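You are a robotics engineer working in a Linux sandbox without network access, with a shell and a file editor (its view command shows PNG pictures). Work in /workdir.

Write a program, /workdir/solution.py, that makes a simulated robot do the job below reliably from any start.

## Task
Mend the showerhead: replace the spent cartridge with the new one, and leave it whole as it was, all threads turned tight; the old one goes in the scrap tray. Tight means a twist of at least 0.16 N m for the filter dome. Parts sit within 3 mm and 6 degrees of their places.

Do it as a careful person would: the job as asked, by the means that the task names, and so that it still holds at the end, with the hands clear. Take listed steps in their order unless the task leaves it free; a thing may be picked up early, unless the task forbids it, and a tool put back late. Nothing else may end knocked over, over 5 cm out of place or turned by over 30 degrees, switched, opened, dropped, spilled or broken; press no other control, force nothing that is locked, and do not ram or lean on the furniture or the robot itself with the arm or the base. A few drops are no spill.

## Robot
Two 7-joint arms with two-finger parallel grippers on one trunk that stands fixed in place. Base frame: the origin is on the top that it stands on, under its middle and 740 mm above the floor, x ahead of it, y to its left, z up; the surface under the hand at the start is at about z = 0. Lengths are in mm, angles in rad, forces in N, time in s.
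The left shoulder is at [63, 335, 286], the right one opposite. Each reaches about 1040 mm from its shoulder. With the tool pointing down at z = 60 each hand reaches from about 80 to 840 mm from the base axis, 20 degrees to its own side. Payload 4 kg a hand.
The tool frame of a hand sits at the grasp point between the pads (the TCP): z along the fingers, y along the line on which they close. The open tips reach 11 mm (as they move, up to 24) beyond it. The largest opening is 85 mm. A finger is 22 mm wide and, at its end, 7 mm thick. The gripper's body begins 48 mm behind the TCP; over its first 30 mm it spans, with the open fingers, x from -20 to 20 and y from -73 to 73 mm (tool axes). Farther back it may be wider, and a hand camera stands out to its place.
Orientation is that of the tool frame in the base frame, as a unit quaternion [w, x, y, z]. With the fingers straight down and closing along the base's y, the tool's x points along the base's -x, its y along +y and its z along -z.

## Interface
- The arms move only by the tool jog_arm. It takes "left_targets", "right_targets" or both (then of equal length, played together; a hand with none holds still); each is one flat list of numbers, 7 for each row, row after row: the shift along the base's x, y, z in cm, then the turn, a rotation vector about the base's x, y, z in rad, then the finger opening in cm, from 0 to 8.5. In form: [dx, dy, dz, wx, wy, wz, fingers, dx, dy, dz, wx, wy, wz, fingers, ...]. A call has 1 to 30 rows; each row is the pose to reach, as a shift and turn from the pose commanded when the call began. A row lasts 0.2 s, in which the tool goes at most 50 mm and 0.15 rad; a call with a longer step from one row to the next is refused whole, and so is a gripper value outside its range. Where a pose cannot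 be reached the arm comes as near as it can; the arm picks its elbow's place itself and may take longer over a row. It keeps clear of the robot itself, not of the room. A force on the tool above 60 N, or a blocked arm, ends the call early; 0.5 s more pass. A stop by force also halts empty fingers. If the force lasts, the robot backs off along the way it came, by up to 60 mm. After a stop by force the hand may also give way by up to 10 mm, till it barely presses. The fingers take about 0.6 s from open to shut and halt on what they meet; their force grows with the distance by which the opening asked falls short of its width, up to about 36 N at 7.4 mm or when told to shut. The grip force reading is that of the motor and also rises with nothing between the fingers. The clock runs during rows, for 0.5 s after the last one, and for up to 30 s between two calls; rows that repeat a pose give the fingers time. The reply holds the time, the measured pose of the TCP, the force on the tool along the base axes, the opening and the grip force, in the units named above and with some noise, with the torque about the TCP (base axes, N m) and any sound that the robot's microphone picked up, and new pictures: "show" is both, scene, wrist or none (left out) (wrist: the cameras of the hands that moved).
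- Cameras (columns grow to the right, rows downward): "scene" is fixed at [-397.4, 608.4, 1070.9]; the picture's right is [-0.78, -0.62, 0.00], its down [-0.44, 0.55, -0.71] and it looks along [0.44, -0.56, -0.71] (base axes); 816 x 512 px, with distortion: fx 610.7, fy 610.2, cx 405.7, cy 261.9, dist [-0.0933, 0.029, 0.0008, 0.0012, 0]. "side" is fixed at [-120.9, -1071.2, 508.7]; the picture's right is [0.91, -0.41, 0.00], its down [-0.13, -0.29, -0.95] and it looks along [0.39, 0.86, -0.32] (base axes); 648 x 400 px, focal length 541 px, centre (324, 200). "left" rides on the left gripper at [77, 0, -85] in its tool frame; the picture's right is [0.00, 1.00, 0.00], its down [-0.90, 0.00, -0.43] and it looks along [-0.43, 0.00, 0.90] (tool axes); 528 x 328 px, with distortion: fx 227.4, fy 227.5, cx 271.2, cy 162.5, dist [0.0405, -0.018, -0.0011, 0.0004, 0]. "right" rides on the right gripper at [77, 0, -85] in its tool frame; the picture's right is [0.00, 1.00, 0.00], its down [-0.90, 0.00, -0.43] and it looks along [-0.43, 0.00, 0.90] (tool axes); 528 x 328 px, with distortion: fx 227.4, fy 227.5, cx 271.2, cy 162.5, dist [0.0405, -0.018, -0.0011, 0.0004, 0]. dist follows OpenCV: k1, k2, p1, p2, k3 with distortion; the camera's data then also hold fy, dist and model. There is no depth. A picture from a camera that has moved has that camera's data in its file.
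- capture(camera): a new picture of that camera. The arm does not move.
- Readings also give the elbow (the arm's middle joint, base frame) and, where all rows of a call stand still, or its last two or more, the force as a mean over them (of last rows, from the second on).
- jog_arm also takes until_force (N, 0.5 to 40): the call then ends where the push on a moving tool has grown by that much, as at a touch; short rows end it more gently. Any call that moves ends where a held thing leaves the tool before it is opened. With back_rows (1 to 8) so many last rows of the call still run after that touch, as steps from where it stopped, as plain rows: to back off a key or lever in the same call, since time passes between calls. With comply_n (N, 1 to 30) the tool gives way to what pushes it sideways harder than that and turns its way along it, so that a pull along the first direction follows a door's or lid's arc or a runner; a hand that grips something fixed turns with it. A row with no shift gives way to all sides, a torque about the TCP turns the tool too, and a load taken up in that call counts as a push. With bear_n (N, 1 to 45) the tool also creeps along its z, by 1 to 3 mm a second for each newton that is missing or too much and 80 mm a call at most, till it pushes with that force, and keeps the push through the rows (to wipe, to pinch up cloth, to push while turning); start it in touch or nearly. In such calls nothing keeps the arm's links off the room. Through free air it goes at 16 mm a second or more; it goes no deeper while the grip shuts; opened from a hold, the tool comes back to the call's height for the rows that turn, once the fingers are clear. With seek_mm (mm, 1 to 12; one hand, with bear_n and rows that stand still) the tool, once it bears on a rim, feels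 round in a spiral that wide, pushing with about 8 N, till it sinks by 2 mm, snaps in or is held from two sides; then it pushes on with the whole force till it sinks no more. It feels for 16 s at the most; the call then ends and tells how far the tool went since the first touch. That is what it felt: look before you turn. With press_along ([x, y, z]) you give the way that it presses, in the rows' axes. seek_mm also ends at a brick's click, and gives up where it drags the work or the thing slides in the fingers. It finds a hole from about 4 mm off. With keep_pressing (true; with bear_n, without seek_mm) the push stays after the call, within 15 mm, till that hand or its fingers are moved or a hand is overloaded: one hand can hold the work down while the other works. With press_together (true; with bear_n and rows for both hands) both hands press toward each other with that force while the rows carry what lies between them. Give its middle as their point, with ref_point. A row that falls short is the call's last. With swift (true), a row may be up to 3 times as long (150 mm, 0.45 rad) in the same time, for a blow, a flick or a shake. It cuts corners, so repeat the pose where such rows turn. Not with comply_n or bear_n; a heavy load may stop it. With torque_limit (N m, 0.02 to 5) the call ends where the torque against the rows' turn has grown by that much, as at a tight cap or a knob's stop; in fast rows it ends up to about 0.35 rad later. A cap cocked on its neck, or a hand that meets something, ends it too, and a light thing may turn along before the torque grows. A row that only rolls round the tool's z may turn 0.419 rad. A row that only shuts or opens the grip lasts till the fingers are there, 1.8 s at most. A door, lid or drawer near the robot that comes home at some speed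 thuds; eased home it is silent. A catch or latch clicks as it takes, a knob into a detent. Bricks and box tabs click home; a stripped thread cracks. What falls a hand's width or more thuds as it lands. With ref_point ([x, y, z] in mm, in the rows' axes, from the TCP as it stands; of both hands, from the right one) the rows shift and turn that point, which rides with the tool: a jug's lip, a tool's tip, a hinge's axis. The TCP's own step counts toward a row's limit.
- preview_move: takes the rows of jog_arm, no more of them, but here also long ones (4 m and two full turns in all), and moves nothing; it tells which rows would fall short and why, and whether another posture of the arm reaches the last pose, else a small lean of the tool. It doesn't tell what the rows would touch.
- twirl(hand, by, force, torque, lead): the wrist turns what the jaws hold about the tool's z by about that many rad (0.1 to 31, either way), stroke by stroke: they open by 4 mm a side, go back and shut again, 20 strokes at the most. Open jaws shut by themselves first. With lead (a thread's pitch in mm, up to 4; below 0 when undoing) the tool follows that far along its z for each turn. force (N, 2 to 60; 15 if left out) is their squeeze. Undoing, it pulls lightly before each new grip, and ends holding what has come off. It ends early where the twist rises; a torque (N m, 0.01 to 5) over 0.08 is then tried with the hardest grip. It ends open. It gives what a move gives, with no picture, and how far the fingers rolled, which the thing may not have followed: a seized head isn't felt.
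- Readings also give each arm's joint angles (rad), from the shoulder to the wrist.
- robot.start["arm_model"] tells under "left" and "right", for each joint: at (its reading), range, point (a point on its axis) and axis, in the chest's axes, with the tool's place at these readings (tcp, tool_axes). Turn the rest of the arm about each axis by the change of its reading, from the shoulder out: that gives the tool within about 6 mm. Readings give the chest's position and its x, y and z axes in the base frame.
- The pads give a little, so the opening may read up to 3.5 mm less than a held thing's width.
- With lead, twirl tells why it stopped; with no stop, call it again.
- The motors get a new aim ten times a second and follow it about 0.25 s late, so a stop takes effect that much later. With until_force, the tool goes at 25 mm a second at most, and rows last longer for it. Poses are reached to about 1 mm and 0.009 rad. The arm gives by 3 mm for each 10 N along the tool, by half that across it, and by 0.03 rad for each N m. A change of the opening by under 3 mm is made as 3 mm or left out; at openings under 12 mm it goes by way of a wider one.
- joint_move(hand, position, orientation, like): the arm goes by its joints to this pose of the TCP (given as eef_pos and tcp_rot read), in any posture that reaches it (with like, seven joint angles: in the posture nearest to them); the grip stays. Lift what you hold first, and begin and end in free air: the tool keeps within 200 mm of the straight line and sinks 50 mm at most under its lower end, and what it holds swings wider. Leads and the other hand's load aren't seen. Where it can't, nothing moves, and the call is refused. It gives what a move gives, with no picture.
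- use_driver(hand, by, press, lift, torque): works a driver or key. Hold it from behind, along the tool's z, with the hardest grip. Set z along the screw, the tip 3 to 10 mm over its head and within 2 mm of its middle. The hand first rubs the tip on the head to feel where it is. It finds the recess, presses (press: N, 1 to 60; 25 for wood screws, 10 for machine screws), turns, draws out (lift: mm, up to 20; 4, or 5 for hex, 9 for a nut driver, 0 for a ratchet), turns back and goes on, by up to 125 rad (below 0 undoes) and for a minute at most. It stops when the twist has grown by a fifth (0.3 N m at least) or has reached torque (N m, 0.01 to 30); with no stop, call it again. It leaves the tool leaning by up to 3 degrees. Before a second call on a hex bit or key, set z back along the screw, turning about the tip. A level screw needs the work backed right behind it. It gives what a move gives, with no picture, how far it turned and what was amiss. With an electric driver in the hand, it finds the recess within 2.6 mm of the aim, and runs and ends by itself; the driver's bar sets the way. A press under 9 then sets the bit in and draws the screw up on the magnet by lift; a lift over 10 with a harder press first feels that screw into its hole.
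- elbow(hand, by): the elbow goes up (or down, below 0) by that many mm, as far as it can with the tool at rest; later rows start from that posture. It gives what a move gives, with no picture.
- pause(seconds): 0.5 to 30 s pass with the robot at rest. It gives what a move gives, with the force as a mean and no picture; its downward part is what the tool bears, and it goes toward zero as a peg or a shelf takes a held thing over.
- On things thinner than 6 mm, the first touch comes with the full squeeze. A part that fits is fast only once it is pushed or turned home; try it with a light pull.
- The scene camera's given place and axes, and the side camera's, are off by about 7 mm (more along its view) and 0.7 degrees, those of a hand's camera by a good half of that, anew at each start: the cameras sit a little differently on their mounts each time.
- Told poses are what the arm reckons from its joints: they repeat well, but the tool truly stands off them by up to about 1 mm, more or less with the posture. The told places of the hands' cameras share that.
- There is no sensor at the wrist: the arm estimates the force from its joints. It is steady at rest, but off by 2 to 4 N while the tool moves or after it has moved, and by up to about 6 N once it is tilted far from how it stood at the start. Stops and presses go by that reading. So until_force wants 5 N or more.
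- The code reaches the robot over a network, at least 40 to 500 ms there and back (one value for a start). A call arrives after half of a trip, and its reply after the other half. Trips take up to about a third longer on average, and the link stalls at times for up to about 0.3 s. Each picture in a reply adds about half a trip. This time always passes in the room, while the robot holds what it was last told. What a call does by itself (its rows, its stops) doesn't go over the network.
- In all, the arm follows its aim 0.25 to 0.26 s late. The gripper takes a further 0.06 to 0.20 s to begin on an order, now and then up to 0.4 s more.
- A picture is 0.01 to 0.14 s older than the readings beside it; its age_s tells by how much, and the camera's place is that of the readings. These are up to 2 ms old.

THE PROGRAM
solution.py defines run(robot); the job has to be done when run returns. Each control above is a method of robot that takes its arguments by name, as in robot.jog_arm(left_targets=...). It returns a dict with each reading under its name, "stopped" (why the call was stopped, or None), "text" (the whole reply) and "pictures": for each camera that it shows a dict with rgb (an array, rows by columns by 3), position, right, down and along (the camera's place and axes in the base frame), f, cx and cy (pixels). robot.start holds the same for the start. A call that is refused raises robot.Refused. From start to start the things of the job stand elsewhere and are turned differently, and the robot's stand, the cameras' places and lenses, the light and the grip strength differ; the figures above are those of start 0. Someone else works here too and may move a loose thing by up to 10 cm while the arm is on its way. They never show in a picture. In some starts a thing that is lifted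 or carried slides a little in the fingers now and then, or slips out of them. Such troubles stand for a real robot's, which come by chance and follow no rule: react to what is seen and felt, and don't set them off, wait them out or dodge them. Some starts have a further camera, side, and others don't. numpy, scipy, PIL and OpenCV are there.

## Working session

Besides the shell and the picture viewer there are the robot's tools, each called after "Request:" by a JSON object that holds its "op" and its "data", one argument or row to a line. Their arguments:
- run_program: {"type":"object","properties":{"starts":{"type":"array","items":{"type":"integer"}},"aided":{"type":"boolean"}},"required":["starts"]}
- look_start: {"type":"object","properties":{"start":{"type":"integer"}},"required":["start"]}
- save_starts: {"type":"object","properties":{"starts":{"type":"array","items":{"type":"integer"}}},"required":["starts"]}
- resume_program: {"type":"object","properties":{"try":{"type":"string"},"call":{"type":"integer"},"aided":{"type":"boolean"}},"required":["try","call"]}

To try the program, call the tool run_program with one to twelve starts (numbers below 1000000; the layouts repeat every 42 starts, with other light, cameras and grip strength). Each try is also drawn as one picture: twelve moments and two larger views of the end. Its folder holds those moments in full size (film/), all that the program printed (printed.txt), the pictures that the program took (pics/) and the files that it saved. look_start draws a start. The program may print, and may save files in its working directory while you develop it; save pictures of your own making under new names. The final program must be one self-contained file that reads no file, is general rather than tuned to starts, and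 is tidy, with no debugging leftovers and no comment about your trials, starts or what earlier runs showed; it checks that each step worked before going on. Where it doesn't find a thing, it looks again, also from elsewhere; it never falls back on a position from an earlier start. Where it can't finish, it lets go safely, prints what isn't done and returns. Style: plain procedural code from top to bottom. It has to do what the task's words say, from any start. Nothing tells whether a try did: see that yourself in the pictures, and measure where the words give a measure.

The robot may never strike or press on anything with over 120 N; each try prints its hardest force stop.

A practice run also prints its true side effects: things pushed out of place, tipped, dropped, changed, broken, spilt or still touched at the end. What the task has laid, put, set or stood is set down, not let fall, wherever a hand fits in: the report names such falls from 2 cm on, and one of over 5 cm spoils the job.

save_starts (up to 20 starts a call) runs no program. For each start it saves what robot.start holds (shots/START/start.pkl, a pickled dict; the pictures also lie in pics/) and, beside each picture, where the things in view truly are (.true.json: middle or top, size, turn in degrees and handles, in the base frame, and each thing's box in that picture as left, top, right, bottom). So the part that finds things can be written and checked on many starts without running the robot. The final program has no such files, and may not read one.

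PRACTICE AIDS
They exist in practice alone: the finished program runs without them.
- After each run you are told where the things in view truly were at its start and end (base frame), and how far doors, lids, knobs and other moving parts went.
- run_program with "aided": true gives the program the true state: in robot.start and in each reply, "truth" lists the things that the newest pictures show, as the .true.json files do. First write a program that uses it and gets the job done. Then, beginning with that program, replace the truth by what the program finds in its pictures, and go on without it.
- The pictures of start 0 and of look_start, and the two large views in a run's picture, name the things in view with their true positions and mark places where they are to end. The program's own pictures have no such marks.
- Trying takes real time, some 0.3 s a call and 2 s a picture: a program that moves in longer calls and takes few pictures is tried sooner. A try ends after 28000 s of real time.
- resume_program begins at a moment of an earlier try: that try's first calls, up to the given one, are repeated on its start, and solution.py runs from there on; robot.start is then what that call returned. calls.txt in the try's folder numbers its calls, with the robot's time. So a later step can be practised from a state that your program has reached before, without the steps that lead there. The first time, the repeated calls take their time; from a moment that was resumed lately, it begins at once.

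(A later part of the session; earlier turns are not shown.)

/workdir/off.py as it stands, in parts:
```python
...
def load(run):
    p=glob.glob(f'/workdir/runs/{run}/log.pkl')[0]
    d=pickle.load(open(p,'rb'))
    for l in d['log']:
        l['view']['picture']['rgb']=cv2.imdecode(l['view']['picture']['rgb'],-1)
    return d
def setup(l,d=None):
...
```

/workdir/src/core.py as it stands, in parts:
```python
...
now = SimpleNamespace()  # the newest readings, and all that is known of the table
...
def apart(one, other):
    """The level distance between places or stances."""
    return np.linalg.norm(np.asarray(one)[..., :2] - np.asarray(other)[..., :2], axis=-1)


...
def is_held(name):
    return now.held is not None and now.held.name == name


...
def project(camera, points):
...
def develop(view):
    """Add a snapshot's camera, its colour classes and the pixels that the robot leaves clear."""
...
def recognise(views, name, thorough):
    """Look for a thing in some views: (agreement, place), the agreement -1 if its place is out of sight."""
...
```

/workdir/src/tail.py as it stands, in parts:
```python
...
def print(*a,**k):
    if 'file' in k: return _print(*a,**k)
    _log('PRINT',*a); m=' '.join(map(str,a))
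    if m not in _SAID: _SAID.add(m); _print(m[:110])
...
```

```bash
cd /workdir && sed -n 860,1270p src/core.py
```

```text
    stances = np.array([(*point[:3], heading, lean) for point in points for heading in headings], float)
    stances[:, :3] -= attitude(stances) @ offset
    bearing = azimuth(hand, wrists(stances))
    stances[:, 3] = bearing + wrapped(stances[:, 3] - bearing)
    return stances


def ranked(hand, stances, rise, shape, ignore=(), costs=0):
    """Those stances that are clear, and within reach up to `rise` above, best first, with their costs.

    Stances that have been tried before cost more, so that a second try differs from the first.
    """
    costs = costs + np.maximum(posture(hand, stances)[1], posture(hand, stances + rise * UP)[1])
    stances, costs = stances[np.isfinite(costs)], costs[np.isfinite(costs)]
    if len(stances):
        for margin, penalty in ((4, np.inf), (12, 2), (25, 1)):
            costs = costs + np.where(least_height(stances, shape, margin, ignore) > stances[:, 2], penalty, 0)
        costs += 0.15 * abs(stances[:, 3] - stance_of(hand)[3])
        costs += sum(3 * (abs(stances - old) < [8, 8, 8, 0.4, 0.1]).all(1) for owner, old in now.tried if owner == hand)
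        if now.holder:
            costs += crowding(hand, stances, stance_of(now.holder)[None])[:, 0]
    return [(costs[index], stances[index]) for index in np.argsort(costs) if np.isfinite(costs[index])]


def first_workable(hand, choices, rise):
    """The first of the ranked stances that the hand can come down to from `rise` above.

    A held part is carried over tall things only if no low way leads to any of them.
    """
    tried, high_ways = [], []
    for _, stance in choices:
        if len(tried) < 12 and all(apart(stance, old) > 30 or abs(stance[3] - old[3]) > 0.4 for old in tried):
            tried.append(stance)
            make_way_for(hand)
            path = route(hand, stance + rise * UP)
            if path is not None and previews_well({hand: [*path, stance]}):
                if not now.held or path[:, 2].max() < TALL - 50:
                    return stance
                high_ways.append(stance)
    return high_ways[0] if high_ways else None


def span_for(name):
    """The opening with which the fingers come down round a thing."""
    return WIDE if name in now.askew else THINGS[name].girth + 22


def hover_for(name, goal):
    """How far above its place at the goal a carried part clears everything there."""
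    thing = THINGS[name]
    walls = {'body': thing.entry - thing.seat, 'tray': THINGS['tray'].height - TRAY_FLOOR, 'table': 0}
    return walls[goal] + thing.slide + 8


def hold_for(name, place, stance):
    """How a part at `place` sits in a hand that closes on it in `stance`."""
    thing, axes = THINGS[name], attitude(stance)
    rims = points_of(name, place, drum(thing.radius, 0, thing.height))
    return SimpleNamespace(name=name, lean=stance[4], tilt=place[4], leeway=thing.slide,
                           middle=(place[:3] - stance[:3]) @ axes, rims=(rims - stance[:3]) @ axes)


def grasps(hand, name, headings, lean):
    """Ranked stances for taking a thing where it is, and how far above them the hand looks first."""
    thing, place = THINGS[name], place_of(name)
    along = thing.pinch if place[4] == 0 else min(thing.pinch, thing.height / 2)
    pinch = points_of(name, place, np.array([0, 0, along]))
    floor = THINGS['body'].height if name in now.stack else place[2] - half_height(name, place[4])
    pinch[2] = max(pinch[2], floor + 3 + 8 * np.cos(lean) + 11 * abs(np.sin(lean)), top_of(name) - 57)
    stances = aimed(hand, [pinch], headings, lean, np.array([0, 0, fingertip(thing.girth) - 8]))
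    rise = max(top_of(name) + 33 - stances[0, 2], 45)
    shape = hand_shape(span_for(name))
    return ranked(hand, stances, rise, shape, [name, 'body'] if name in now.stack else [name]), rise


def braces(name):
    """Ways for one hand to hold the body by its collar while the other pulls a part off it, the best first."""
    options = []
    bearings = [np.arctan2(*now.places[thing][[1, 0]]) for thing in ('tray', 'body')]
    for hand in HANDS:
        pulls = [take for lean in LEANS[:5] for take in grasps(other_than(hand), name, HEADINGS, lean)[0]]
        blocks_tray = side(hand) * (bearings[0] - bearings[1]) > 0
        for lean in (0.85, 0.95, -0.9, -1.2) if pulls else ():
            holds, rise = grasps(hand, 'body', HEADINGS, lean)
            if holds:
                costs = crowding(other_than(hand), *(np.array([stance for _, stance in each]) for each in (pulls, holds)))
                costs += [[cost + 1.5 * blocks_tray] for cost, _ in pulls]
                options += [SimpleNamespace(cost=cost + column.min(), hand=hand, stance=stance, rise=rise,
                                            pull=pulls[column.argmin()][1])
                            for (cost, stance), column in zip(holds, costs.T) if np.isfinite(column.min())]
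    return sorted(options, key=lambda option: option.cost)


def releases(hand, hold, pitch, targets, goal):
    """Ranked stances for putting a held part, pitched by so much, on a target (x, y, floor, cost)."""
    tilt = abs(hold.tilt - abs(pitch))
    middles = [resting(hold.name, target, target[2] + 0.5, tilt=tilt) for target in targets]
    stances = aimed(hand, middles, HEADINGS, hold.lean + pitch, hold.middle)
    shape = hand_shape(THINGS[hold.name].girth + 16, SimpleNamespace(rims=hold.rims, leeway=-1))
    ignore = [hold.name, 'body'] if goal == 'body' else [hold.name]
    costs = np.repeat(np.array(targets)[:, 3], len(HEADINGS))
    return ranked(hand, stances, hover_for(hold.name, goal), shape, ignore, costs)


def free_spots(name, taker):
    """Targets on the open table from which the hand `taker` can take a part again, the best first."""
    spots = GROUND[::4, ::4].reshape(-1, 3)
    radius, body = THINGS[name].radius, now.places['body']
    spots = spots[on_map(now.to_edge, spots) > radius + 20]
    room = np.minimum(gaps(spots, obstacles([name])).min(1), on_map(now.to_unknown, spots)) - radius
    strain = np.max([posture(taker, np.c_[spots[:, :2], np.full(len(spots), z), azimuth(taker, spots),
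                                          np.zeros(len(spots))])[1] for z in (25, 140)], axis=0)
    lanes = [(*body[:2], *now.places[end][:2], 20, 0) for end in ('new', 'tray') if end != name]
    ways = np.linspace(place_of(name)[:3], spots, 12)[2:]
    costs = (strain + apart(spots, body) / 90 + 6 * ramp(-room, -85, -25)
             + 3 * ramp(-on_map(now.to_edge, spots), -120, -40)
             + 4 * ramp(-on_map(now.to_unknown, ways).min(0), -70, -20)
             + 2 * ('spent' in now.stack and name != 'spent') * ramp(-apart(spots, body), -200, -150)
             + 1.5 * ramp(-gaps(spots, np.array(lanes)).min(1), -radius - 50, -radius))
    costs[(room < 25) | (apart(spots, now.places['tray']) < 75)] = np.inf
    chosen = []
    for index in np.argsort(costs)[:np.isfinite(costs).sum()]:
        if len(chosen) < 60 and all(apart(spots[index], other) > 45 for other in chosen):
            chosen.append(np.r_[spots[index], costs[index]])
    return chosen


def targets_at(name, goal):
    if goal == 'body':
        return [np.r_[now.places['body'][:2], THINGS[name].seat, 0]]
    if goal == 'tray':
        points = points_of('tray', now.places['tray'], box((0, -25, 25), (0,), (TRAY_FLOOR,)))
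        return list(np.c_[points, (0, 0.5, 0.5)])
    taker = now.worker
    if name == 'spent':
        taker = min(HANDS, key=lambda hand: abs(apart(now.places['tray'], now.shoulder[hand]) - 400))
    return free_spots(name, taker)


def styles(name, goal):
    """The ways to take and turn a part, as (hands, headings, lean, pitch, cost)."""
    heading, tilt = place_of(name)[3:]
    hands = [hand for hand in HANDS if hand != now.holder]
    if goal == 'body' or (name in now.stack and name not in now.askew and not now.holder):
        return [([now.worker], HEADINGS, 0, 0, 0)] if tilt == 0 else []
    if tilt == 0:
        return [(hands, HEADINGS, lean, 0, 0) for lean in LEANS]
    ways = [(hands, [heading, heading + np.pi], lean, 0, 0 if goal == 'tray' else 50) for lean in LEANS]
    for lean in (0.45, 0.6, 0.8):
        ways.append((hands, [heading] if tilt < 2 else HEADINGS, lean, -QUARTER, 0))
        ways.append((hands, [heading + np.pi] if tilt < 2 else HEADINGS, lean - QUARTER, QUARTER, 0))
    return ways


def plan_move(name, goal):
    """A hand, a grasp and a pitch with which a part can be taken to the goal in one go, or None."""
    targets, moves = targets_at(name, goal), []
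    for hands, headings, lean, pitch, cost in styles(name, goal) if targets else []:
        for hand in hands:
            takes, rise = grasps(hand, name, headings, lean)
            puts = takes and releases(hand, hold_for(name, place_of(name), takes[0][1]), pitch, targets, goal)
            if puts:
                moves.append((cost + takes[0][0] + puts[0][0] + 1.5 * (hand != now.worker),
                              hand, takes, rise, puts, pitch))
    for _, hand, takes, rise, puts, pitch in sorted(moves, key=lambda move: move[0])[:8]:
        grasp = first_workable(hand, takes, rise)
        if grasp is not None and first_workable(hand, puts, hover_for(name, goal)) is not None:
            return SimpleNamespace(hand=hand, grasp=grasp, rise=rise, pitch=pitch, goal=goal)
    return None


# ---------------------------------------------------------------- finding things

def survey():
    """Look all round from a high spot for each hand; learn the cameras, the table and what is on it."""
    for hand in HANDS:
        now.visited |= apart(GROUND, stance_of(hand)) < 50
        rise_to(hand, HIGH)
    views = []
    for hand in HANDS:
        start = stance_of(hand)
        spot = np.r_[max(start[0] - 130, 270), start[1], HIGH, 0, 0]
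        spot[3] = azimuth(hand, spot)
        now.visited |= apart(GROUND, spot) < 140
        roll = np.r_[0, 0, 0, np.copysign(2.1, start[3] - spot[3]), 0]
        glide(hand, [spot + roll])
        own = [snapshot(hand)]
        glide(hand, [spot])
        mind_elbow(hand)
        own.append(snapshot(hand))
        glide(hand, [spot - roll])
        own.append(snapshot(hand))
        now.tone[hand] = table_tone([view.picture for view in own])
        now.mount[hand] = pad_mount(own)
        views += [develop(view) for view in own]
    for view in views:
        chart(view)
    for name in ('tray', 'body', 'new'):
        value, place = recognise(views, name, True)
        now.places[name] = place if value >= 0.5 else resting(name, now.places.get('body', (200, 0)))
        if value < 0.5:
            lose(name)
    for view in views:
        chart(view)


def look_at(spot, distance, wanted, turn_round=False):
    """Bring a hand to this distance from a spot on the table and observe; None if neither hand gets there."""
    for hand in sorted(HANDS, key=lambda hand: hand in now.parked):
        stances = np.concatenate([aimed(hand, [(*spot[:2], 0)], HEADINGS, lean, np.array([0, 0, distance]))
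                                  for lean in (0, -0.4, 0.4, -0.7)])
        alike = 4 * turn_round * (np.cos(stances[:, 3] - stance_of(hand)[3]) > 0)
        stance = first_workable(hand, ranked(hand, stances, 0, hand_shape(WIDE), costs=alike), 0)
        if stance is not None:
            now.opening[hand] = WIDE
            now.tried.append((hand, stance))
            travel(hand, stance)
            return observe(hand, wanted)
    return None


def shows_seated(view, name):
    """Whether a view shows a part sitting squarely in the showerhead. Notes how far a cartridge stands proud."""
    thing, body = THINGS[name], now.places['body']
    radii, z = {'dome': ([4], 83), 'cap': ([18.5, 19.3, 20], 14)}.get(name, ([14], 56))
    colour = view.darkness > 0.6 if name == 'dome' else view.colour[thing.colour]
    fits = []
    for proud in range(0, 33, 4) if name in ('new', 'spent') else [0]:
        place = resting(name, body, thing.seat + proud)
        exact = pinpoint(view, name, place)
        if exact is not None and apart(exact, place) < 4.5:
            top = points_of(name, exact, np.array([circle(radius, z) for radius in radii]))
            snug = abs(ring_misses(view.camera, name, exact, ring_edge(view, name, exact, 2))) < 0.7
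            if (sample(colour, project(view.camera, top)).max(0).mean() > 0.4
                    and (name in now.stack or snug.mean() > 0.75)):
                fits.append((snug.sum() - 4 * apart(exact, place), proud))
    if fits:
        now.proud[name] = max(fits)[1] if max(fits)[1] > 4 else 0
    return bool(fits)


def may_sit(name):
    """Whether the showerhead is ready to take this part."""
    return now.stack == {'spent': [], 'new': [], 'cap': now.stack[:1], 'dome': now.stack[:2]}.get(name)


def spotted(name, spots, distance):
    """Look for a lost thing from above these spots. Tells whether it was seen, on the table or in its seat."""
    for index, spot in enumerate(spots[on_map(now.to_wall, spots) > 0]):
        view = look_at(spot, distance, name, turn_round=index > 0)
        if view and name in now.lost and may_sit(name) and 'body' in view.seen and shows_seated(view, name):
            now.stack.append(name)
            now.lost.remove(name)
        if name not in now.lost:
            return True
    return False


def search(name):
    """Look for a lost thing from above where it last was, and then farther and farther round.

    A part that was over the showerhead and shows nowhere near it is next felt for on top of it.
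    """
    last = now.places[name][:3] * [1, 1, 0]
    if spotted(name, np.array([last, last]), 210) or spotted(name, last + circle(180, 0, 4), 260):
        return
    if may_sit(name) and apart(last, now.places['body']) < 80 and now.felt_for.count(name) < 3:
        now.felt_for.append(name)
        count_askew(name)
    elif not spotted(name, last + circle(400, 0, 8), 260):
        raise Impasse(f'the {name} is nowhere to be seen')


def inspect():
    """Look down on the showerhead, to make sure of its place and of the loose part on top of it."""
    view = look_at(now.places['body'], 210, 'body')
    if view is None or 'body' not in view.seen:
        lose('body')
        return
    now.in_doubt = False
    if now.stack and not now.askew and now.still_to_undo <= 0 and not shows_seated(view, now.stack[-1]):
        lose(now.stack[-1])


# ---------------------------------------------------------------- taking and putting

def close_on(hand, name):
    set_fingers(hand, THINGS[name].girth - 9)
    excess = width(hand) - THINGS[name].girth
    if excess < -4 or (excess > 4 and name not in now.askew):
        if name in now.askew:
            lose(name)
        raise Mishap(f'the fingers did not close on the {name}')


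def come_down(hand, stance, name):
    """Lower the open hand round a thing, in two stages so that the second mends the first."""
    if any(glide(hand, [stage], step=5, touch=10) for stage in (stance + 12 * UP, stance)) and name not in now.askew:
        raise Mishap(f'the hand met something on its way down to the {name}')


def look_before(name, hand, stance, rise):
    """Hover over a planned stance and look. Returns the stance corrected, or None if it is to be planned anew."""
    anchor = 'body' if name in now.stack else name
    planned = place_of(name).copy()
    travel(hand, stance + rise * UP)
    view = observe(hand, anchor)
    if anchor not in view.seen:
        lose(anchor)
        return None
    if name in now.stack and name not in now.askew and not shows_seated(view, name):
        lose(name)
        return None
    change = place_of(name) - planned
    if np.linalg.norm(change[:3]) > 8 or change[4] or abs(wrapped(change[3])) * planned[4] > 0.25:
        return None
    return stance + np.r_[change[:3], 0, 0]


def close_round(name, hand, grasp, rise):
    """Look, come down and close on a thing. Returns its place, or None if the grasp is to be planned anew."""
    anchor = 'body' if name in now.stack else name
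    now.opening[hand] = span_for(name)
    grasp = look_before(name, hand, grasp, rise)
    if grasp is None:
        return None
    place = place_of(name).copy()
    now.tried.append((hand, grasp))
    come_down(hand, grasp, name)
    if anchor not in observe(hand).seen or apart(place_of(name), place) > 7:
        raise Mishap(f'the {name} is no longer between the fingers')
    close_on(hand, name)
    return place


def take(name, move):
    """Carry out a planned grasp. Tells whether the part is in the hand; if not, it is to be planned anew."""
    hand = move.hand
    place = close_round(name, hand, move.grasp, move.rise)
    if place is None:
        return False
    start = stance_of(hand)
    now.held = hold_for(name, place, start)
    now.held.hand, now.held.pitch = hand, move.pitch
    now.held.rims[:, 1] -= now.held.middle[1]
    now.held.middle[1] = 0
    if name not in now.stack:
        glide(hand, [start + hover_for(name, 'table') * UP], step=12)
        return True
    clear = start + (hover_for(name, 'body') - now.proud.get(name, 0)) * UP
    unstack(name)
    if not now.holder:
        lift_off(start)
    glide(hand, [clear], step=4 if now.holder else 20)
    return True


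def lift_off(start):
    """Begin to lift the gripped part off the showerhead, making sure that the body stays down."""
    hand, name, body = now.held.hand, now.held.name, now.places['body']
    for rise in (12, 20):
        glide(hand, [start + rise * UP], step=6)
        exact = pinpoint(develop(snapshot(hand)), 'body', body)
        if exact is None or apart(exact, body) > 3.5:
            glide(hand, [start - 2 * UP], step=2, touch=6)
            now.held = None
            now.stack.append(name)
            now.stuck.add(name)
            raise Mishap(f'the body came up with the {name}')
    now.places['body'] = exact


def hold_body(name):
    """Grip the body's collar with one hand, so that the other can pull a part off. Tells whether there was a way."""
    for brace in braces(name)[:30]:
        hand, puller = brace.hand, other_than(brace.hand)
        make_way_for(hand)
        lead, follow = route(hand, brace.stance + brace.rise * UP), route(puller, brace.pull + 70 * UP, brace.stance)
        if lead is None or follow is None:
            continue
        if previews_well({hand: [*lead, brace.stance], puller: [*follow, brace.pull]}):
            now.tried.append((hand, brace.stance))
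            now.opening[hand] = span_for('body')
            glide(hand, lead)
            come_down(hand, brace.stance, 'body')
            close_on(hand, 'body')
            now.holder = hand
            return True
    return False


def release_body():
    if now.holder:
        hand = now.holder
        set_fingers(hand, span_for('body'))
        now.holder = None
        make_way_for(hand)
        rise_to(hand, 170)


def let_go():
    """Open the fingers and rise clear of the part."""
    hand, name, middle = now.held.hand, now.held.name, held_place()
    stance, tilt = stance_of(hand), abs(now.held.tilt - abs(now.held.pitch))
    axis = attitude(stance) @ (now.held.rims[24:] - now.held.rims[:24]).mean(0)
    now.places[name] = resting(name, middle, TRAY_FLOOR * in_tray(middle), np.arctan2(axis[1], axis[0]) * (tilt > 0), tilt)
    now.held = None
    set_fingers(hand, width(hand) + 16)
    glide(hand, [np.r_[stance[:2], max(top_of(name) + 33, stance[2] + 45), stance[3:]]], step=20)
    set_fingers(hand, WIDE)
```

```bash
cd /workdir && sed -n 1270,1680p src/core.py
```

```text
def carry_over(goal):
    """Carry the held part over its goal, looking again on arrival; returns the stance that puts it there."""
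    hand, name = now.held.hand, now.held.name
    rise = hover_for(name, goal)
    for _ in range(4):
        targets = targets_at(name, goal)
        release = first_workable(hand, targets and releases(hand, now.held, now.held.pitch, targets, goal), rise)
        if release is None:
            break
        before = now.places.get(goal, release).copy()
        travel(hand, release + rise * UP)
        view = observe(hand, goal)
        if goal in now.lost or (goal == 'body' and goal not in view.seen):
            break
        shift = now.places.get(goal, release)[:2] - before[:2]
        floor = least_height(release[None], hand_shape(width(hand), now.held), 2, [goal] if goal == 'body' else [])
        if floor[0] < release[2] + now.held.leeway + 2 and np.linalg.norm(shift) < 8:
            now.tried.append((hand, release))
            return release + np.r_[shift, 0, 0, 0]
    raise Mishap(f'found no way to put the {name} on the {goal}')


def set_down(goal):
    """Stand the held part on the table or in the tray."""
    hand, name = now.held.hand, now.held.name
    release = carry_over(goal)
    if not glide(hand, [release - 30 * UP], step=3, touch=6):
        raise Mishap(f'the {name} did not come to rest')
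    if stance_of(hand)[2] > release[2] + now.held.leeway + 2:
        raise Mishap(f'the {name} came down on something')
    let_go()
    if name not in observe(hand, name).seen:
        lose(name)


def insert():
    """Lower the held part into its seat in the showerhead, feeling for the way in if it catches."""
    hand, name = now.held.hand, now.held.name
    release, depth = carry_over('body'), THINGS[name].entry - THINGS[name].seat

    def short():
        return stance_of(hand)[2] - release[2]

    for above in (depth + 12, depth + 4):
        if glide(hand, [release + above * UP], step=4, touch=6):
            break
    exact = pinpoint(develop(snapshot(hand)), 'body', now.places['body'])
    if exact is None or apart(exact, now.places['body']) > 2.5:
        raise Mishap('the body is no longer under the hand')
    if not glide(hand, [release - 7 * UP], step=3, touch=6):
        raise Mishap(f'the {name} finds no seat')
    if name == 'new':
        stand_still(hand, 12, bear_n=14)
    if short() > (3 if name == 'cap' else depth - 8):
        stand_still(hand, 3, bear_n=14 if name == 'new' else 8, seek_mm=5)
    if short() > depth - 3:
        raise Mishap(f'the {name} does not go into its seat')
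    now.stack.append(name)
    let_go()
    view = observe(hand, 'body')
    if 'body' not in view.seen or not shows_seated(view, name):
        raise Mishap(f'the {name} is not seen to sit in its seat')


def awkwardness():
    """How hard it is for the hands to do what is left to do on the showerhead where it stands."""
    cost = min(turning_room(hand)[2] for hand in HANDS)
    if np.isfinite(cost) and now.stack == ['spent']:
        cost += min([brace.cost for brace in braces('spent')], default=np.inf)
    return cost + 10 * sum(apart(now.places['body'], spot) < 35 for spot in now.cramped)


def shift_body():
    """Slide the showerhead a little way along the table, to where the hands have more room."""
    home, options = now.places['body'].copy(), []
    now.cramped.append(home.copy())
    for shift in np.concatenate([circle(distance, 0, 12) for distance in (45, 90, 150)]):
        line = home[:3] + np.outer(np.linspace(0, 1, 12), shift)
        room = np.minimum(gaps(line, obstacles(['body'])).min(1), on_map(now.to_edge, line)) - THINGS['body'].radius
        if room[1:].min() >= min(room[0], 10) and room[-1] > 15:
            now.places['body'] = home + np.r_[shift, 0, 0]
            options.append((awkwardness() + np.linalg.norm(shift) / 40 + 3 * ramp(-room[-1], -80, -15), shift))
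    now.places['body'] = home
    for _, shift in sorted((option for option in options if np.isfinite(option[0])), key=lambda option: option[0]):
        slide = np.outer(np.linspace(0, 1, 8), np.r_[shift, 0, 0])
        for lean, hand in [(lean, hand) for lean in (0, -0.4, 0.4, -0.8, 0.8) for hand in HANDS]:
            takes, rise = grasps(hand, 'body', HEADINGS, lean)
            takes = [(cost, stance) for cost, stance in takes
                     if np.isfinite(posture(hand, np.r_[stance + slide, stance + slide + rise * UP])[1]).all()
                     and (least_height(stance + slide, hand_shape(span_for('body')), 4, ['body']) <= stance[2]).all()]
            grasp = first_workable(hand, takes, rise)
            if grasp is not None:
                if close_round('body', hand, grasp, rise) is not None:
                    glide(hand, [stance_of(hand) + slide[-1]], step=8)
                    now.places['body'] = now.places['body'] + slide[-1]
                    set_fingers(hand, span_for('body'))
                    glide(hand, [stance_of(hand) + rise * UP], step=20)
                return
    raise Impasse('the hands have no room to work on the showerhead')


def press_home():
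    """Push the new cartridge down with the shut fingertips, until its height shows it seated."""
    choose_worker()
    hand = now.worker
    stance = first_workable(hand, *grasps(hand, 'new', HEADINGS, 0))
    if stance is None:
        shift_body()
        return
    now.opening[hand] = WIDE
    stance = look_before('new', hand, stance, 50)
    if stance is None:
        return
    home = np.r_[stance[:2], THINGS['new'].seat + THINGS['new'].height + fingertip(0), stance[3:]]
    set_fingers(hand, 0)
    if not glide(hand, [home - 5 * UP], step=3, touch=6):
        raise Mishap('the new cartridge is not under the fingertips')
    for push in (25, 45, 45):
        stand_still(hand, 12, bear_n=push)
        if abs(stance_of(hand)[2] - home[2]) <= 2:
            now.secured.add('new')
            now.proud.pop('new', 0)
            act('jog_arm', **rows_to(hand, stance_of(hand) + np.outer([15, 30, 45], UP)))
            return
    count_askew('new')
    raise Mishap('the new cartridge does not go home')


def bring(name, goal):
    """Make one move of a part toward its goal: 'table', 'tray' or 'body'."""
    if name == 'dome' and name in now.stack and (now.still_to_undo > 0 or name in now.stuck):
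        unscrew()
    choose_worker()
    fast = name in now.stack and name not in now.askew and (name == 'spent' or name in now.stuck)
    move = None
    if not fast or hold_body(name):
        move = plan_move(name, goal) or (plan_move(name, 'table') if goal != 'table' else None)
    if move and take(name, move):
        if move.goal == 'body':
            insert()
        else:
            set_down(move.goal)
    release_body()
    if move is None and (name in now.stack or apart(now.places[name], now.places['body']) < 150):
        shift_body()
    elif move is None:
        lose(name)
        raise Mishap(f'no hand can take the {name} where it is')


# ---------------------------------------------------------------- the dome's thread

def turning_room(hand):
    """The middle stance and half the angle of the widest clear turn of a hand round the dome, and its cost."""
    body = now.places['body']
    rolls = np.arange(-2.4, 2.41, 0.1)
    stances = np.array([(*body[:2], 135 - PALM, azimuth(hand, body) + roll, 0) for roll in rolls])
    strain = np.maximum(posture(hand, stances)[1], posture(hand, stances + 80 * UP)[1])
    clear = np.isfinite(strain) & (least_height(stances, hand_shape(76), 8, ['body']) < stances[:, 2])
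    halves = np.minimum(ndimage.distance_transform_edt(np.r_[0, clear, 0])[1:-1] - 1, 15) * 0.1
    costs = np.where(halves >= 0.2, strain + 2 / np.maximum(halves, 0.1), np.inf)
    best = costs.argmin()
    return stances[best], halves[best], costs[best]


def choose_worker():
    """Settle on the hand that works upright over the showerhead, and measure its camera's mount."""
    if now.worker is None or np.isinf(turning_room(now.worker)[2]):
        now.worker = min(HANDS, key=lambda hand: turning_room(hand)[2])
    hand = now.worker
    if hand in now.measured and np.isfinite(turning_room(hand)[2]):
        return
    views = []
    for share, rise in ((0, 80), (-1, 80), (1, 80), (0, 170)):
        middle, half, cost = turning_room(hand)
        if np.isinf(cost):
            shift_body()
            raise Mishap('no hand could stand upright over the showerhead')
        stance = middle + [0, 0, rise, share * half, 0]
        if share or rise == 80 or np.isfinite(posture(hand, stance[None])[1][0]):
            make_way_for(hand)
            now.opening[hand] = WIDE
            travel(hand, stance)
            views.append(observe(hand, 'body'))
            if 'body' not in views[-1].seen:
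                raise Mishap('the body is not where it was')
    rings = [('body', 0)] + [('dome', 52)] * (now.tight_top is None)
    if not fit_mount(views, rings):
        raise Mishap('the views of the body do not agree')
    now.measured.add(hand)


def straddle():
    """Bring the open working hand over the dome; returns the headings between which it can turn there."""
    choose_worker()
    hand = now.worker
    make_way_for(hand)
    middle, half, _ = turning_room(hand)
    now.opening[hand] = 76
    travel(hand, middle + 80 * UP)
    if 'body' not in observe(hand, 'body').seen or apart(now.places['body'], middle) > 8:
        raise Mishap('the body is not where it was')
    middle[:2] = now.places['body'][:2]
    ends = []
    for sign in (-1, 1):
        for turn in np.arange(half, -half, -0.3):
            end = middle + [0, 0, 0, sign * turn, 0]
            if previews_well({hand: [end + 80 * UP, end]}):
                ends.append(end[3])
                break
    if len(ends) < 2 or ends[1] - ends[0] < 0.3:
        shift_body()
        raise Mishap('there was no room to turn the dome')
    return ends


def roll_to(hand, heading, rate, **options):
    """Turn the hand about its own axis; returns why it stopped early, if it did."""
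    turn = heading - stance_of(hand)[3]
    count = min(int(abs(turn) / rate) + 1, 30)
    rows = [[0, 0, 0, 0, 0, turn * row / count, now.opening[hand] / 10] for row in range(1, count + 1)]
    return act('jog_arm', **{hand + '_targets': np.ravel(rows).tolist()}, **options)


def grip_dome(heading):
    """Rest the palm on the dome with this heading and close on it; returns the height of its top."""
    hand = now.worker
    mind_elbow(hand)
    roll_to(hand, heading, 0.4)
    over = np.r_[now.places['body'][:2], 135 - PALM, heading, 0]
    if stance_of(hand)[2] > over[2] + 30:
        come_down(hand, over + 18 * UP, 'dome')
    if not glide(hand, [over - 5 * UP], step=3, touch=6):
        raise Mishap('the dome is not under the palm')
    top = stance_of(hand)[2] + PALM
    close_on(hand, 'dome')
    return top


def ungrip_dome():
    """Open the fingers and lift the palm, far enough to take up the give of the pressed arm."""
    hand = now.worker
    now.places['body'][:2] = stance_of(hand)[:2]
    set_fingers(hand, 76)
    act('jog_arm', **rows_to(hand, stance_of(hand) + np.outer([10, 20], UP)))


def unscrew():
    """Turn the dome loose, stroke by stroke, pressing the body on the table meanwhile."""
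    low, high = straddle()
    hand, press = now.worker, PRESS
    if 'dome' in now.stuck:
        now.stuck.remove('dome')
        now.still_to_undo = np.pi
    while now.still_to_undo > 0:
        top = grip_dome(low)
        if now.tight_top is None:
            now.tight_top = top
        by_height = (THREAD_RISE - (top - now.tight_top)) * 2 * np.pi / THREAD_PITCH
        if by_height > now.still_to_undo + 1:
            now.still_to_undo, press = by_height + 1, press + 8
            if press > 45:
                raise Impasse('the dome does not come loose')
        start = stance_of(hand)[3]
        stand_still(hand, 5, bear_n=press, keep_pressing=True)
        roll_to(hand, min(high, low + now.still_to_undo + 0.2), 0.15, bear_n=press)
        turned = stance_of(hand)[3] - start
        ungrip_dome()
        if turned < 0.1:
            raise Mishap('the hand cannot turn the dome')
        now.still_to_undo -= turned


def twist_after(turn):
    """Press on the gripped dome and turn it on a little; returns the twist that then stays in the hand."""
    hand = now.worker
    roll_to(hand, stance_of(hand)[3] - turn, 0.03, bear_n=PRESS + 4, keep_pressing=True)
    act('pause', seconds=0.7)
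    return now.reading[hand + '_moment'][2]


def tighten():
    """Screw the dome down to its seat and pull it tight, as its height and the twist show.

    The body slips on the table at about twice the wanted twist, so the thread cannot be overloaded.
    """
    low, high = straddle()
    hand, turned, stopped = now.worker, 0, False
    while turned < THREAD_TURN + 6:
        gap = grip_dome(high) - now.tight_top
        start = stance_of(hand)[3]
        if gap > THREAD_RISE + 2.5:
            stand_still(hand, 3, bear_n=8, seek_mm=4)
        stand_still(hand, 5, bear_n=PRESS, keep_pressing=True)
        if gap < (1.0 if stopped else 0.4):
            slack = twist_after(0)
            if all(twist_after(turn) - slack > TIGHT for turn in (0.12, 0.06)):
                now.secured.add('dome')
                ungrip_dome()
                return
        now.still_to_undo = min(now.still_to_undo + high - low, THREAD_TURN + 1.5)
        stopped = roll_to(hand, low, 0.12, bear_n=PRESS, torque_limit=0.3 if gap < 1.6 else 0.45)
        turned += max(start - stance_of(hand)[3], 1)
        ungrip_dome()
    if gap < 2.5:
        raise Impasse('the dome does not come tight')
    count_askew('dome')
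    raise Mishap('the dome does not take its thread')


# ---------------------------------------------------------------- the job

def recover():
    """After a mishap: put down what is held, open the fingers and rise."""
    for _ in range(2):
        if now.held:
            hand = now.held.hand
            try:
                clear = least_height(stance_of(hand)[None], hand_shape(width(hand), now.held), 2)[0] + 8
                rise_to(hand, min(clear, stance_of(hand)[2] + 90))
                set_down('table')
            except Mishap as trouble:
                print(trouble)
    if now.held:
        hand, name = now.held.hand, now.held.name
        glide(hand, [stance_of(hand) - held_place()[2] * UP], step=3, touch=6)
        let_go()
        lose(name)
    act('pause', seconds=1.5)
    for hand in HANDS:
        if hand not in now.parked and hand != now.holder:
            set_fingers(hand, max(width(hand), now.opening[hand]) + 20)
            rise_to(hand, 200)
    release_body()


def steps_left():
    """What is still to be done, in order, as (words, function, arguments)."""
    unopened = 'spent' in now.stack
    steps = [(f'take the {name} off', bring, (name, 'table')) for name in reversed(now.stack)
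             if name != 'spent' and (unopened or name in now.askew)]
    if unopened or 'spent' in now.lost or not in_tray(now.places['spent']):
        steps.append(('put the spent cartridge in the scrap tray', bring, ('spent', 'tray')))
    finish = {'new': ('press the new cartridge home', press_home, ()), 'dome': ('screw the dome tight', tighten, ())}
    for name in WHOLE:
        if unopened or name in now.askew or name not in now.stack:
            steps.append((f'put the {name} on the showerhead', bring, (name, 'body')))
        if name in finish and name not in now.secured:
            steps.append(finish[name])
    return steps


def work():
    """Do whatever the state of things calls for next, until a last look at the tray shows the job done."""
    shaken = last_look = False
    for _ in range(120):
        try:
            if shaken:
                recover()
                shaken = False
            elif not now.places:
                survey()
            elif now.lost:
                search('body' if 'body' in now.lost else min(now.lost))
            elif now.in_doubt:
                inspect()
            elif steps_left():
                _, step, arguments = steps_left()[0]
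                step(*arguments)
            elif not last_look:
                lose('spent')
                last_look = True
            else:
                return
        except Mishap as trouble:
            print(trouble)
            shaken = now.in_doubt = True
    raise Impasse('too many attempts have failed')


def run(robot):
    start = robot.start
    vars(now).update(
        robot=robot, reading=start, opening=dict.fromkeys(HANDS, WIDE), parked=set(),
        worker=None, holder=None, held=None, tone={}, mount={}, measured=set(),
        shoulder={hand: np.add(start['chest position'], start['arm_model'][hand]['point'][0]) * [1, 1, 0]
                  + [0, 0, start['chest position'][2]] for hand in HANDS},
        places={}, lost=set(), in_doubt=False, stack=['spent', 'cap', 'dome'],
        proud={}, askew=set(), stuck=set(), secured=set(), still_to_undo=THREAD_TURN + 1.5, tight_top=None,
        tried=[], refuted=[], cramped=[], felt_for=[],
        **{layer: np.zeros(GROUND.shape[:2], bool)
           for layer in ('table', 'open', 'visited', 'top', 'to_unknown', 'to_wall', 'to_edge')})
    try:
        work()
        print('The showerhead is mended.')
    except Impasse as trouble:
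        print(f'Stopped: {trouble}. Not done: ' + '; '.join(words for words, _, _ in steps_left()))
    try:
        recover()
        for hand in HANDS:
            park(hand)
    except Mishap as trouble:
        print(trouble)
```

```bash
cd /workdir && cat t21.py && cat off.py && cat src/tail.py && cat x_chaos.py && ls runs | tail -30
```

```text
from off import *
# views in which a lost part was wanted and is truly in sight
ims=[]
for run,name,n in (('028_start95','cap',3),('028_start121','dome',3),('028_start89','dome',2)):
    d=load(run); k=0
    for i,l in enumerate(d['log']):
        if l.get('wanted')==name and name in l['state']['lost'] and name in l['truth'] and l['time']>d['log'][-1]['time']*0.5:
            v=setup(l,d); C.develop(v); t=np.array(l['truth'][name]['centre'],float)
            val,pl=C.recognise([v],name,True)
            print(run,i,t,l['truth'][name]['tilt'],'->',round(val,2),pl,'top',C.on_map(now.top,t),'unk',round(C.on_map(now.to_unknown,t)),'el',round(C.apart(t,v.camera.position)/v.camera.position[2],1))
            if k<n:
                c=np.clip(C.project(v.camera,t).astype(int),0,[527,327]); k+=1
                ims+=[cv2.resize(np.pad(x,((60,60),(60,60),(0,0)))[c[1]:c[1]+120,c[0]:c[0]+120],None,fx=2,fy=2) for x in (v.picture['rgb'],classes(v))]
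save('a',ims,6)
# offline helpers: load core as module, load logs
import sys, pickle, cv2, numpy as np, glob
from types import SimpleNamespace as NS
sys.path.insert(0,'/workdir/src')
import core as C
from core import now
np.set_printoptions(suppress=True, precision=2, linewidth=200)
def load(run):
    p=glob.glob(f'/workdir/runs/{run}/log.pkl')[0]
    d=pickle.load(open(p,'rb'))
    for l in d['log']:
        l['view']['picture']['rgb']=cv2.imdecode(l['view']['picture']['rgb'],-1)
    return d
def setup(l,d=None):
    vars(now).update(holder=None,askew=set(),secured=set(),cramped=[],proud={},stuck=set(),tried=[],refuted=[],parked=set(),measured=set(),still_to_undo=0,tight_top=None,**{k:np.zeros(C.GROUND.shape[:2],bool) for k in('table','open','visited')})
    vars(now).update(pickle.loads(pickle.dumps(l['state'])))
    if d and d['maps']['table'] is not None:
        vars(now).update(d['maps'])
        if 'top' not in d['maps']:
            from scipy import ndimage
            table = ndimage.binary_opening(now.table, C.disc(1)); now.top = ndimage.distance_transform_edt(ndimage.distance_transform_edt(~table) * 5 < 80) * 5 > 75
    return NS(**l['view'])
def classes(v):
    im=np.zeros(v.clear.shape+(3,),np.float32)
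    for k,c in dict(chrome=(120,120,120),white=(135,135,0),blue=(0,60,255),red=(255,0,0),brown=(150,90,0)).items(): im+=v.colour[k][...,None]*np.array(c)
    im[v.table]+=(0,50,0); im[~v.clear]=(60,0,60)
    return np.clip(im,0,255).astype(np.uint8)
def draw(v,names=None,im=None,k=1):
    im=(v.picture['rgb'] if im is None else im).copy()
    if k!=1: im=cv2.resize(im,None,fx=k,fy=k,interpolation=cv2.INTER_CUBIC)
    for n in names or C.accounted_for():
        for piece,_ in C.THINGS[n].pieces:
            px=(C.project(v.camera,C.points_of(n,C.place_of(n),piece))+.5)*k-.5
            cv2.polylines(im,[cv2.convexHull(np.round(np.clip(px,-3000,3000)*16).astype(np.int32))],True,(0,255,0),1,cv2.LINE_AA,4)
    return im
def save(name,ims,cols=2):
    h,w=ims[0].shape[:2]; ims=ims+[np.zeros_like(ims[0])]*(-len(ims)%cols)
    cv2.imwrite(f'/workdir/v/{name}.png',np.vstack([np.hstack(ims[i:i+cols]) for i in range(0,len(ims),cols)])[...,::-1])
def mapim():
    im=np.zeros(now.table.shape+(3,),np.uint8)
    im[now.to_wall>0]=(60,60,60); im[now.to_unknown>0]=(60,60,160); im[now.table&(now.to_unknown>0)]=(160,200,160)
    for n,p in now.places.items():
        c=np.round((p[:2]-C.GROUND[0,0,:2])/C.CELL).astype(int); cv2.circle(im,(int(c[1]),int(c[0])),int(C.THINGS[n].radius/5),(255,0,0),1)
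    return cv2.resize(im[::-1,::-1],None,fx=2,fy=2,interpolation=cv2.INTER_NEAREST)


# ================================================================ development logging only
import pickle as _pk, time as _time, traceback as _tb
np.set_printoptions(suppress=True, precision=2, linewidth=200)
_LOG=[]; _F=None; _LIMIT=1300
_TN={'showerhead body':'body','new cartridge':'new','filter dome':'dome','strainer cap':'cap','spent cartridge':'spent','scrap tray':'tray'}
def _log(*a):
    global _F
    if _F is None: _F=open('log.txt','w')
    print(f"[{now.reading['time_s']:6.1f}]",*a,file=_F,flush=True)
_print=print; _SAID=set()
def print(*a,**k):
    if 'file' in k: return _print(*a,**k)
    _log('PRINT',*a); m=' '.join(map(str,a))
    if m not in _SAID: _SAID.add(m); _print(m[:110])
def _copy_now():
    return _pk.loads(_pk.dumps({k:getattr(now,k,None) for k in ('places','lost','stack','held','mount','tone','worker','shoulder','opening','proud','stuck','tried','refuted','holder','askew','secured','still_to_undo','cramped')}))
def _eo(hand):
    b=azimuth(hand,wrists(stance_of(hand))); return round((now.reading[hand+'_elbow']-now.shoulder[hand])@[-np.sin(b),np.cos(b),0])
_act0=act
def act(control,**k):
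    if now.reading['time_s']>_LIMIT: raise RuntimeError('dev time limit')
    try: return _act0(control,**k)
    finally:
        r=now.reading; h=k.get('hand') or ('left' if 'left_targets' in k else 'right' if 'right_targets' in k else now.worker or 'left')
        n=len(k.get(h+'_targets',[]))//7
        ex=[l for l in r['text'].split('\n') if not l.startswith(('left_','right_','time_s','chest','head pan','stopped','stops so far')) and 'joints allow' not in l]
        _log(' ',control[:4],h[0],n,{a:b for a,b in k.items() if a not in('hand','position','orientation','like') and 'targets' not in a} or '',stance_of(h),'w',r[h+'_gripper_width'],'F',r[h+'_ft_force'],'Mz',r[h+'_moment'][2],'e',_eo(h),(r['stopped'] or '')[:70],*[e[:130] for e in ex])
def snapshot(hand):
    r=now.robot.capture(camera=hand)
    v=SimpleNamespace(hand=hand, picture=r['pictures'][hand], tool=tool_pose(hand), opening=width(hand))
    now._truth={_TN[t['name']]:t for t in r.get('truth',[]) if t['name'] in _TN}
    _LOG.append(dict(view=dict(vars(v)),truth=now._truth,state=_copy_now(),time=now.reading['time_s']))
    return v
def _errs(names):
    o=[]
    for n in names:
        p=place_of(n); t=now._truth.get(n)
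        o.append(f"{n}{p.round(1).tolist()}"+(f" err{(p[:2]-t['centre'][:2]).round(1).tolist()} tilt{t['tilt']}" if t else ''))
    return ' '.join(o)
_obs0=observe
def observe(hand,wanted=None):
    t=_time.process_time(); v=_obs0(hand,wanted); _LOG[-1]['wanted']=wanted
    _log(f'OBS#{len(_LOG)-1}',hand[0],wanted,_errs(sorted(v.seen)),'lost',now.lost or '','stack',now.stack,f'{_time.process_time()-t:.1f}s')
    return v
def _trace(name,show=lambda r:r):
    f=globals()[name]
    def g(*a,**k):
        _log('>',name,*[x for x in a if isinstance(x,(str,float))]); t=_time.process_time()
        r=f(*a,**k); _log('<',name,show(r),f'{_time.process_time()-t:.1f}s'); return r
    globals()[name]=g
for _n in ('plan_move','take','insert','set_down','search','recover','unscrew','tighten','straddle','park','hold_body','release_body','inspect','count_askew','lose','press_home','shows_seated','shift_body','twist_after'): _trace(_n)
_trace('fit_mount',lambda r:(r,now.mount[now.worker][:3],np.degrees(now.mount[now.worker][3:]),now.places['body']))
_trace('pad_mount'); _trace('survey',lambda r:({n:p.round(1).tolist() for n,p in now.places.items()},now.lost))
_prev0=previews_well
def previews_well(paths):
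    class _R:
        Refused=now.robot.Refused
        def preview_move(self,**k):
            self.text='refused'; r=robot.preview_move(**k); self.text=r['text']; return r
    robot=now.robot; now.robot=spy=_R()
    try: r=_prev0(paths)
    finally: now.robot=robot
    if not r: _log('  preview failed',{h:p[-1].round(2).tolist() for h,p in paths.items()},spy.text[:260].replace('\n',' | '))
    return r
_run0=run
def run(robot):
    try: _run0(robot)
    except Exception: _log(_tb.format_exc()); raise
    finally:
        for l in _LOG: l['view']['picture']=dict(l['view']['picture'],rgb=cv2.imencode('.png',l['view']['picture']['rgb'])[1])
        _pk.dump(dict(log=_LOG,maps={k:getattr(now,k,None) for k in('table','open','to_unknown','to_wall','to_edge','top','visited')}),open('log.pkl','wb'))

# ---- development probe: drop parts on purpose, to practise the recoveries
_LIMIT=1900
_CH={}
_carry0=carry_over
def carry_over(goal):
    if not _CH:
        seed=int(abs(now.robot.start['left_eef_pos'][0]*10+now.robot.start['right_eef_pos'][1]*10))
        rng=np.random.default_rng(seed+_SALT); _CH['rng']=rng
        _CH['todo']=[_KINDS[i] for i in rng.permutation(len(_KINDS))[:2]]; _log('CHAOS',_CH['todo']); _print('chaos',_CH['todo'])
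    rng=_CH['rng']; hand,name=now.held.hand,now.held.name
    release=_carry0(goal)
    for k in list(_CH['todo']):
        if k[0]==name and k[1]==goal:
            _CH['todo'].remove(k); s=stance_of(hand)
            t=s+np.r_[rng.uniform(-k[3],k[3],2),k[4],0,0]
            for lean in (k[2],-k[2],0):
                t[4]=s[4]+lean
                if least_height(t[None],hand_shape(WIDE),2)[0]<t[2] and previews_well({hand:[t]}): break
            glide(hand,[t]); _log('CHAOS drop',k,t)
            set_fingers(hand,70)
            return release
    return release
_act1=act
def act(control,**k):
    r=_act1(control,**k)
    if now.held and width(now.held.hand)>68 and now.opening[now.held.hand]==70:
        held=now.held; now.places[held.name]=resting(held.name,held_place()); now.held=None; lose(held.name)
        raise Mishap(f'the {held.name} was dropped on purpose')
    return r
_SALT=0
_KINDS=[('dome','table',0.8,0,20),('dome','body',0.35,14,0),('cap','table',1.0,0,30),('cap','body',0.4,10,0),
        ('new','body',0.35,12,0),('spent','table',0.6,0,10),('new','body',0.6,45,0),('cap','body',0.8,40,10),('dome','body',0.7,45,0)]
025_start71
025_start72
025_start73
025_start74
025_start75
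026_start47
026_start66
026_start71
026_start73
026_start76
026_start77
026_start78
026_start79
026_start80
026_start81
026_start82
026_start83
027_start81
028_start121
028_start123
028_start86
028_start87
028_start88
028_start89
028_start90
028_start91
028_start92
028_start93
028_start94
028_start95
```

```bash
cd /workdir && nproc && cat > t22.py <<'E'
# benchmark: treat each loose thing as lost in every logged view; recall and false finds
from off import *
import os, collections
from multiprocessing import Pool
names=sys.argv[1].split(',')
def one(run):
    try: d=load(run)
    except Exception as e: return []
    out=[]
    for i,l in enumerate(d['log']):
        if i<6 or not l['truth'] or 'tray' not in l['state']['places']: continue
        v=setup(l,d)
        try: C.develop(v)
        except Exception: continue
        if v.camera.position[2]<200: continue
        for name in names:
            setup(l,d)
            if name in now.stack or C.is_held(name) or name not in now.places: continue
            now.lost.add(name); now.refuted=[]
            val,pl=C.recognise([v],name,True)
            t=l['truth'].get(name)
            if t is None: out.append((run,i,name,None,val,pl,None,None)); continue
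            c=np.array(t['centre'],float); px=C.project(v.camera,c)
            vis=(20<px[0]<508 and 20<px[1]<308 and v.clear[int(px[1]),int(px[0])] and C.apart(c,v.camera.position)<1.6*v.camera.position[2])
            out.append((run,i,name,(c,t['tilt'],vis),val,pl,np.linalg.norm(c-v.camera.position),C.apart(c,v.camera.position)/v.camera.position[2]))
    return out
if __name__=='__main__':
    runs=sorted(r for r in os.listdir('runs') if r[:3] in sys.argv[2].split(',') and os.path.exists(f'runs/{r}/log.pkl'))
    res=[x for o in Pool(os.cpu_count()).map(one,runs) for x in o]
    pickle.dump(res,open('t22.pkl','wb'))
    for name in names:
        st=collections.defaultdict(lambda:[0,0]); false=[]
        for run,i,n,t,val,pl,dist,el in res:
            if n!=name: continue
            hit=val>=0.5 and t is not None and C.apart(pl,t[0])<15
            if val>=0.5 and not hit: false.append((run[-7:],i,round(val,2),pl.round(1).tolist(),None if t is None else t[0].tolist()))
            if t is not None and t[2] and t[0][2]>0:
                k=(int(round(t[1]/90)),'near' if dist<300 else 'mid' if dist<450 else 'far','steep' if el<0.5 else 'obl'); st[k][0]+=hit; st[k][1]+=1
        print(name,{k:f'{a}/{b}' for k,(a,b) in sorted(st.items())}); print('  false',len(false)); [print('   ',f) for f in false[:12]]
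E
time python t22.py cap,dome 026,028
```

```text
2
cap {(0, 'far', 'obl'): '1/2', (0, 'mid', 'obl'): '41/57', (0, 'mid', 'steep'): '0/21', (0, 'near', 'obl'): '29/29', (0, 'near', 'steep'): '1/12', (1, 'far', 'obl'): '1/1', (1, 'mid', 'obl'): '11/19', (1, 'mid', 'steep'): '3/5', (1, 'near', 'obl'): '7/12', (1, 'near', 'steep'): '15/21', (2, 'mid', 'obl'): '5/5', (2, 'near', 'obl'): '1/1', (2, 'near', 'steep'): '4/4'}
  false 0
dome {(0, 'far', 'obl'): '3/3', (0, 'mid', 'obl'): '59/73', (0, 'mid', 'steep'): '15/16', (0, 'near', 'obl'): '19/36', (0, 'near', 'steep'): '42/42', (1, 'far', 'obl'): '0/1', (1, 'mid', 'obl'): '6/19', (1, 'mid', 'steep'): '3/12', (1, 'near', 'obl'): '2/9', (1, 'near', 'steep'): '3/13'}
  false 69
    ('start47', 45, np.float64(0.54), [252.0, 118.2, 28.0, -1.4, 1.6], [179.0, -230.0, 42.0])
    ('start71', 33, np.float64(0.74), [45.0, 166.5, 41.5, 0.0, 0.0], [259.0, -149.0, 42.0])
    ('start71', 39, np.float64(0.51), [386.8, -67.0, 28.0, -1.6, 1.6], [259.0, -149.0, 42.0])
    ('start71', 51, np.float64(0.58), [256.0, -169.8, 28.0, -1.9, 1.6], [259.0, -149.0, 42.0])
    ('start73', 28, np.float64(0.67), [256.0, -323.0, 41.5, 0.0, 0.0], [361.0, 29.0, 42.0])
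    ('start76', 31, np.float64(0.52), [207.0, -27.0, 28.0, -1.6, 1.6], [201.0, -10.0, 42.0])
    ('start79', 65, np.float64(0.54), [475.2, -327.2, 28.0, 2.7, 1.6], [19.0, -171.0, 42.0])
    ('start79', 91, np.float64(0.5), [434.2, -228.2, 28.0, -3.2, 1.6], [19.0, -171.0, 42.0])
    ('start81', 24, np.float64(0.55), [275.2, 293.2, 28.0, -2.0, 1.6], [21.0, 169.0, 42.0])
    ('start83', 20, np.float64(0.52), [230.8, -95.9, 28.0, 1.0, 1.6], [220.0, -110.0, 42.0])
    ('start83', 35, np.float64(0.54), [199.0, -110.0, 28.0, 2.8, 1.6], [220.0, -110.0, 42.0])
    ('start83', 36, np.float64(0.53), [234.6, -100.2, 28.0, 1.1, 1.6], [220.0, -110.0, 42.0])
real	2m4.710s
user	3m35.327s
sys	0m6.921s
```

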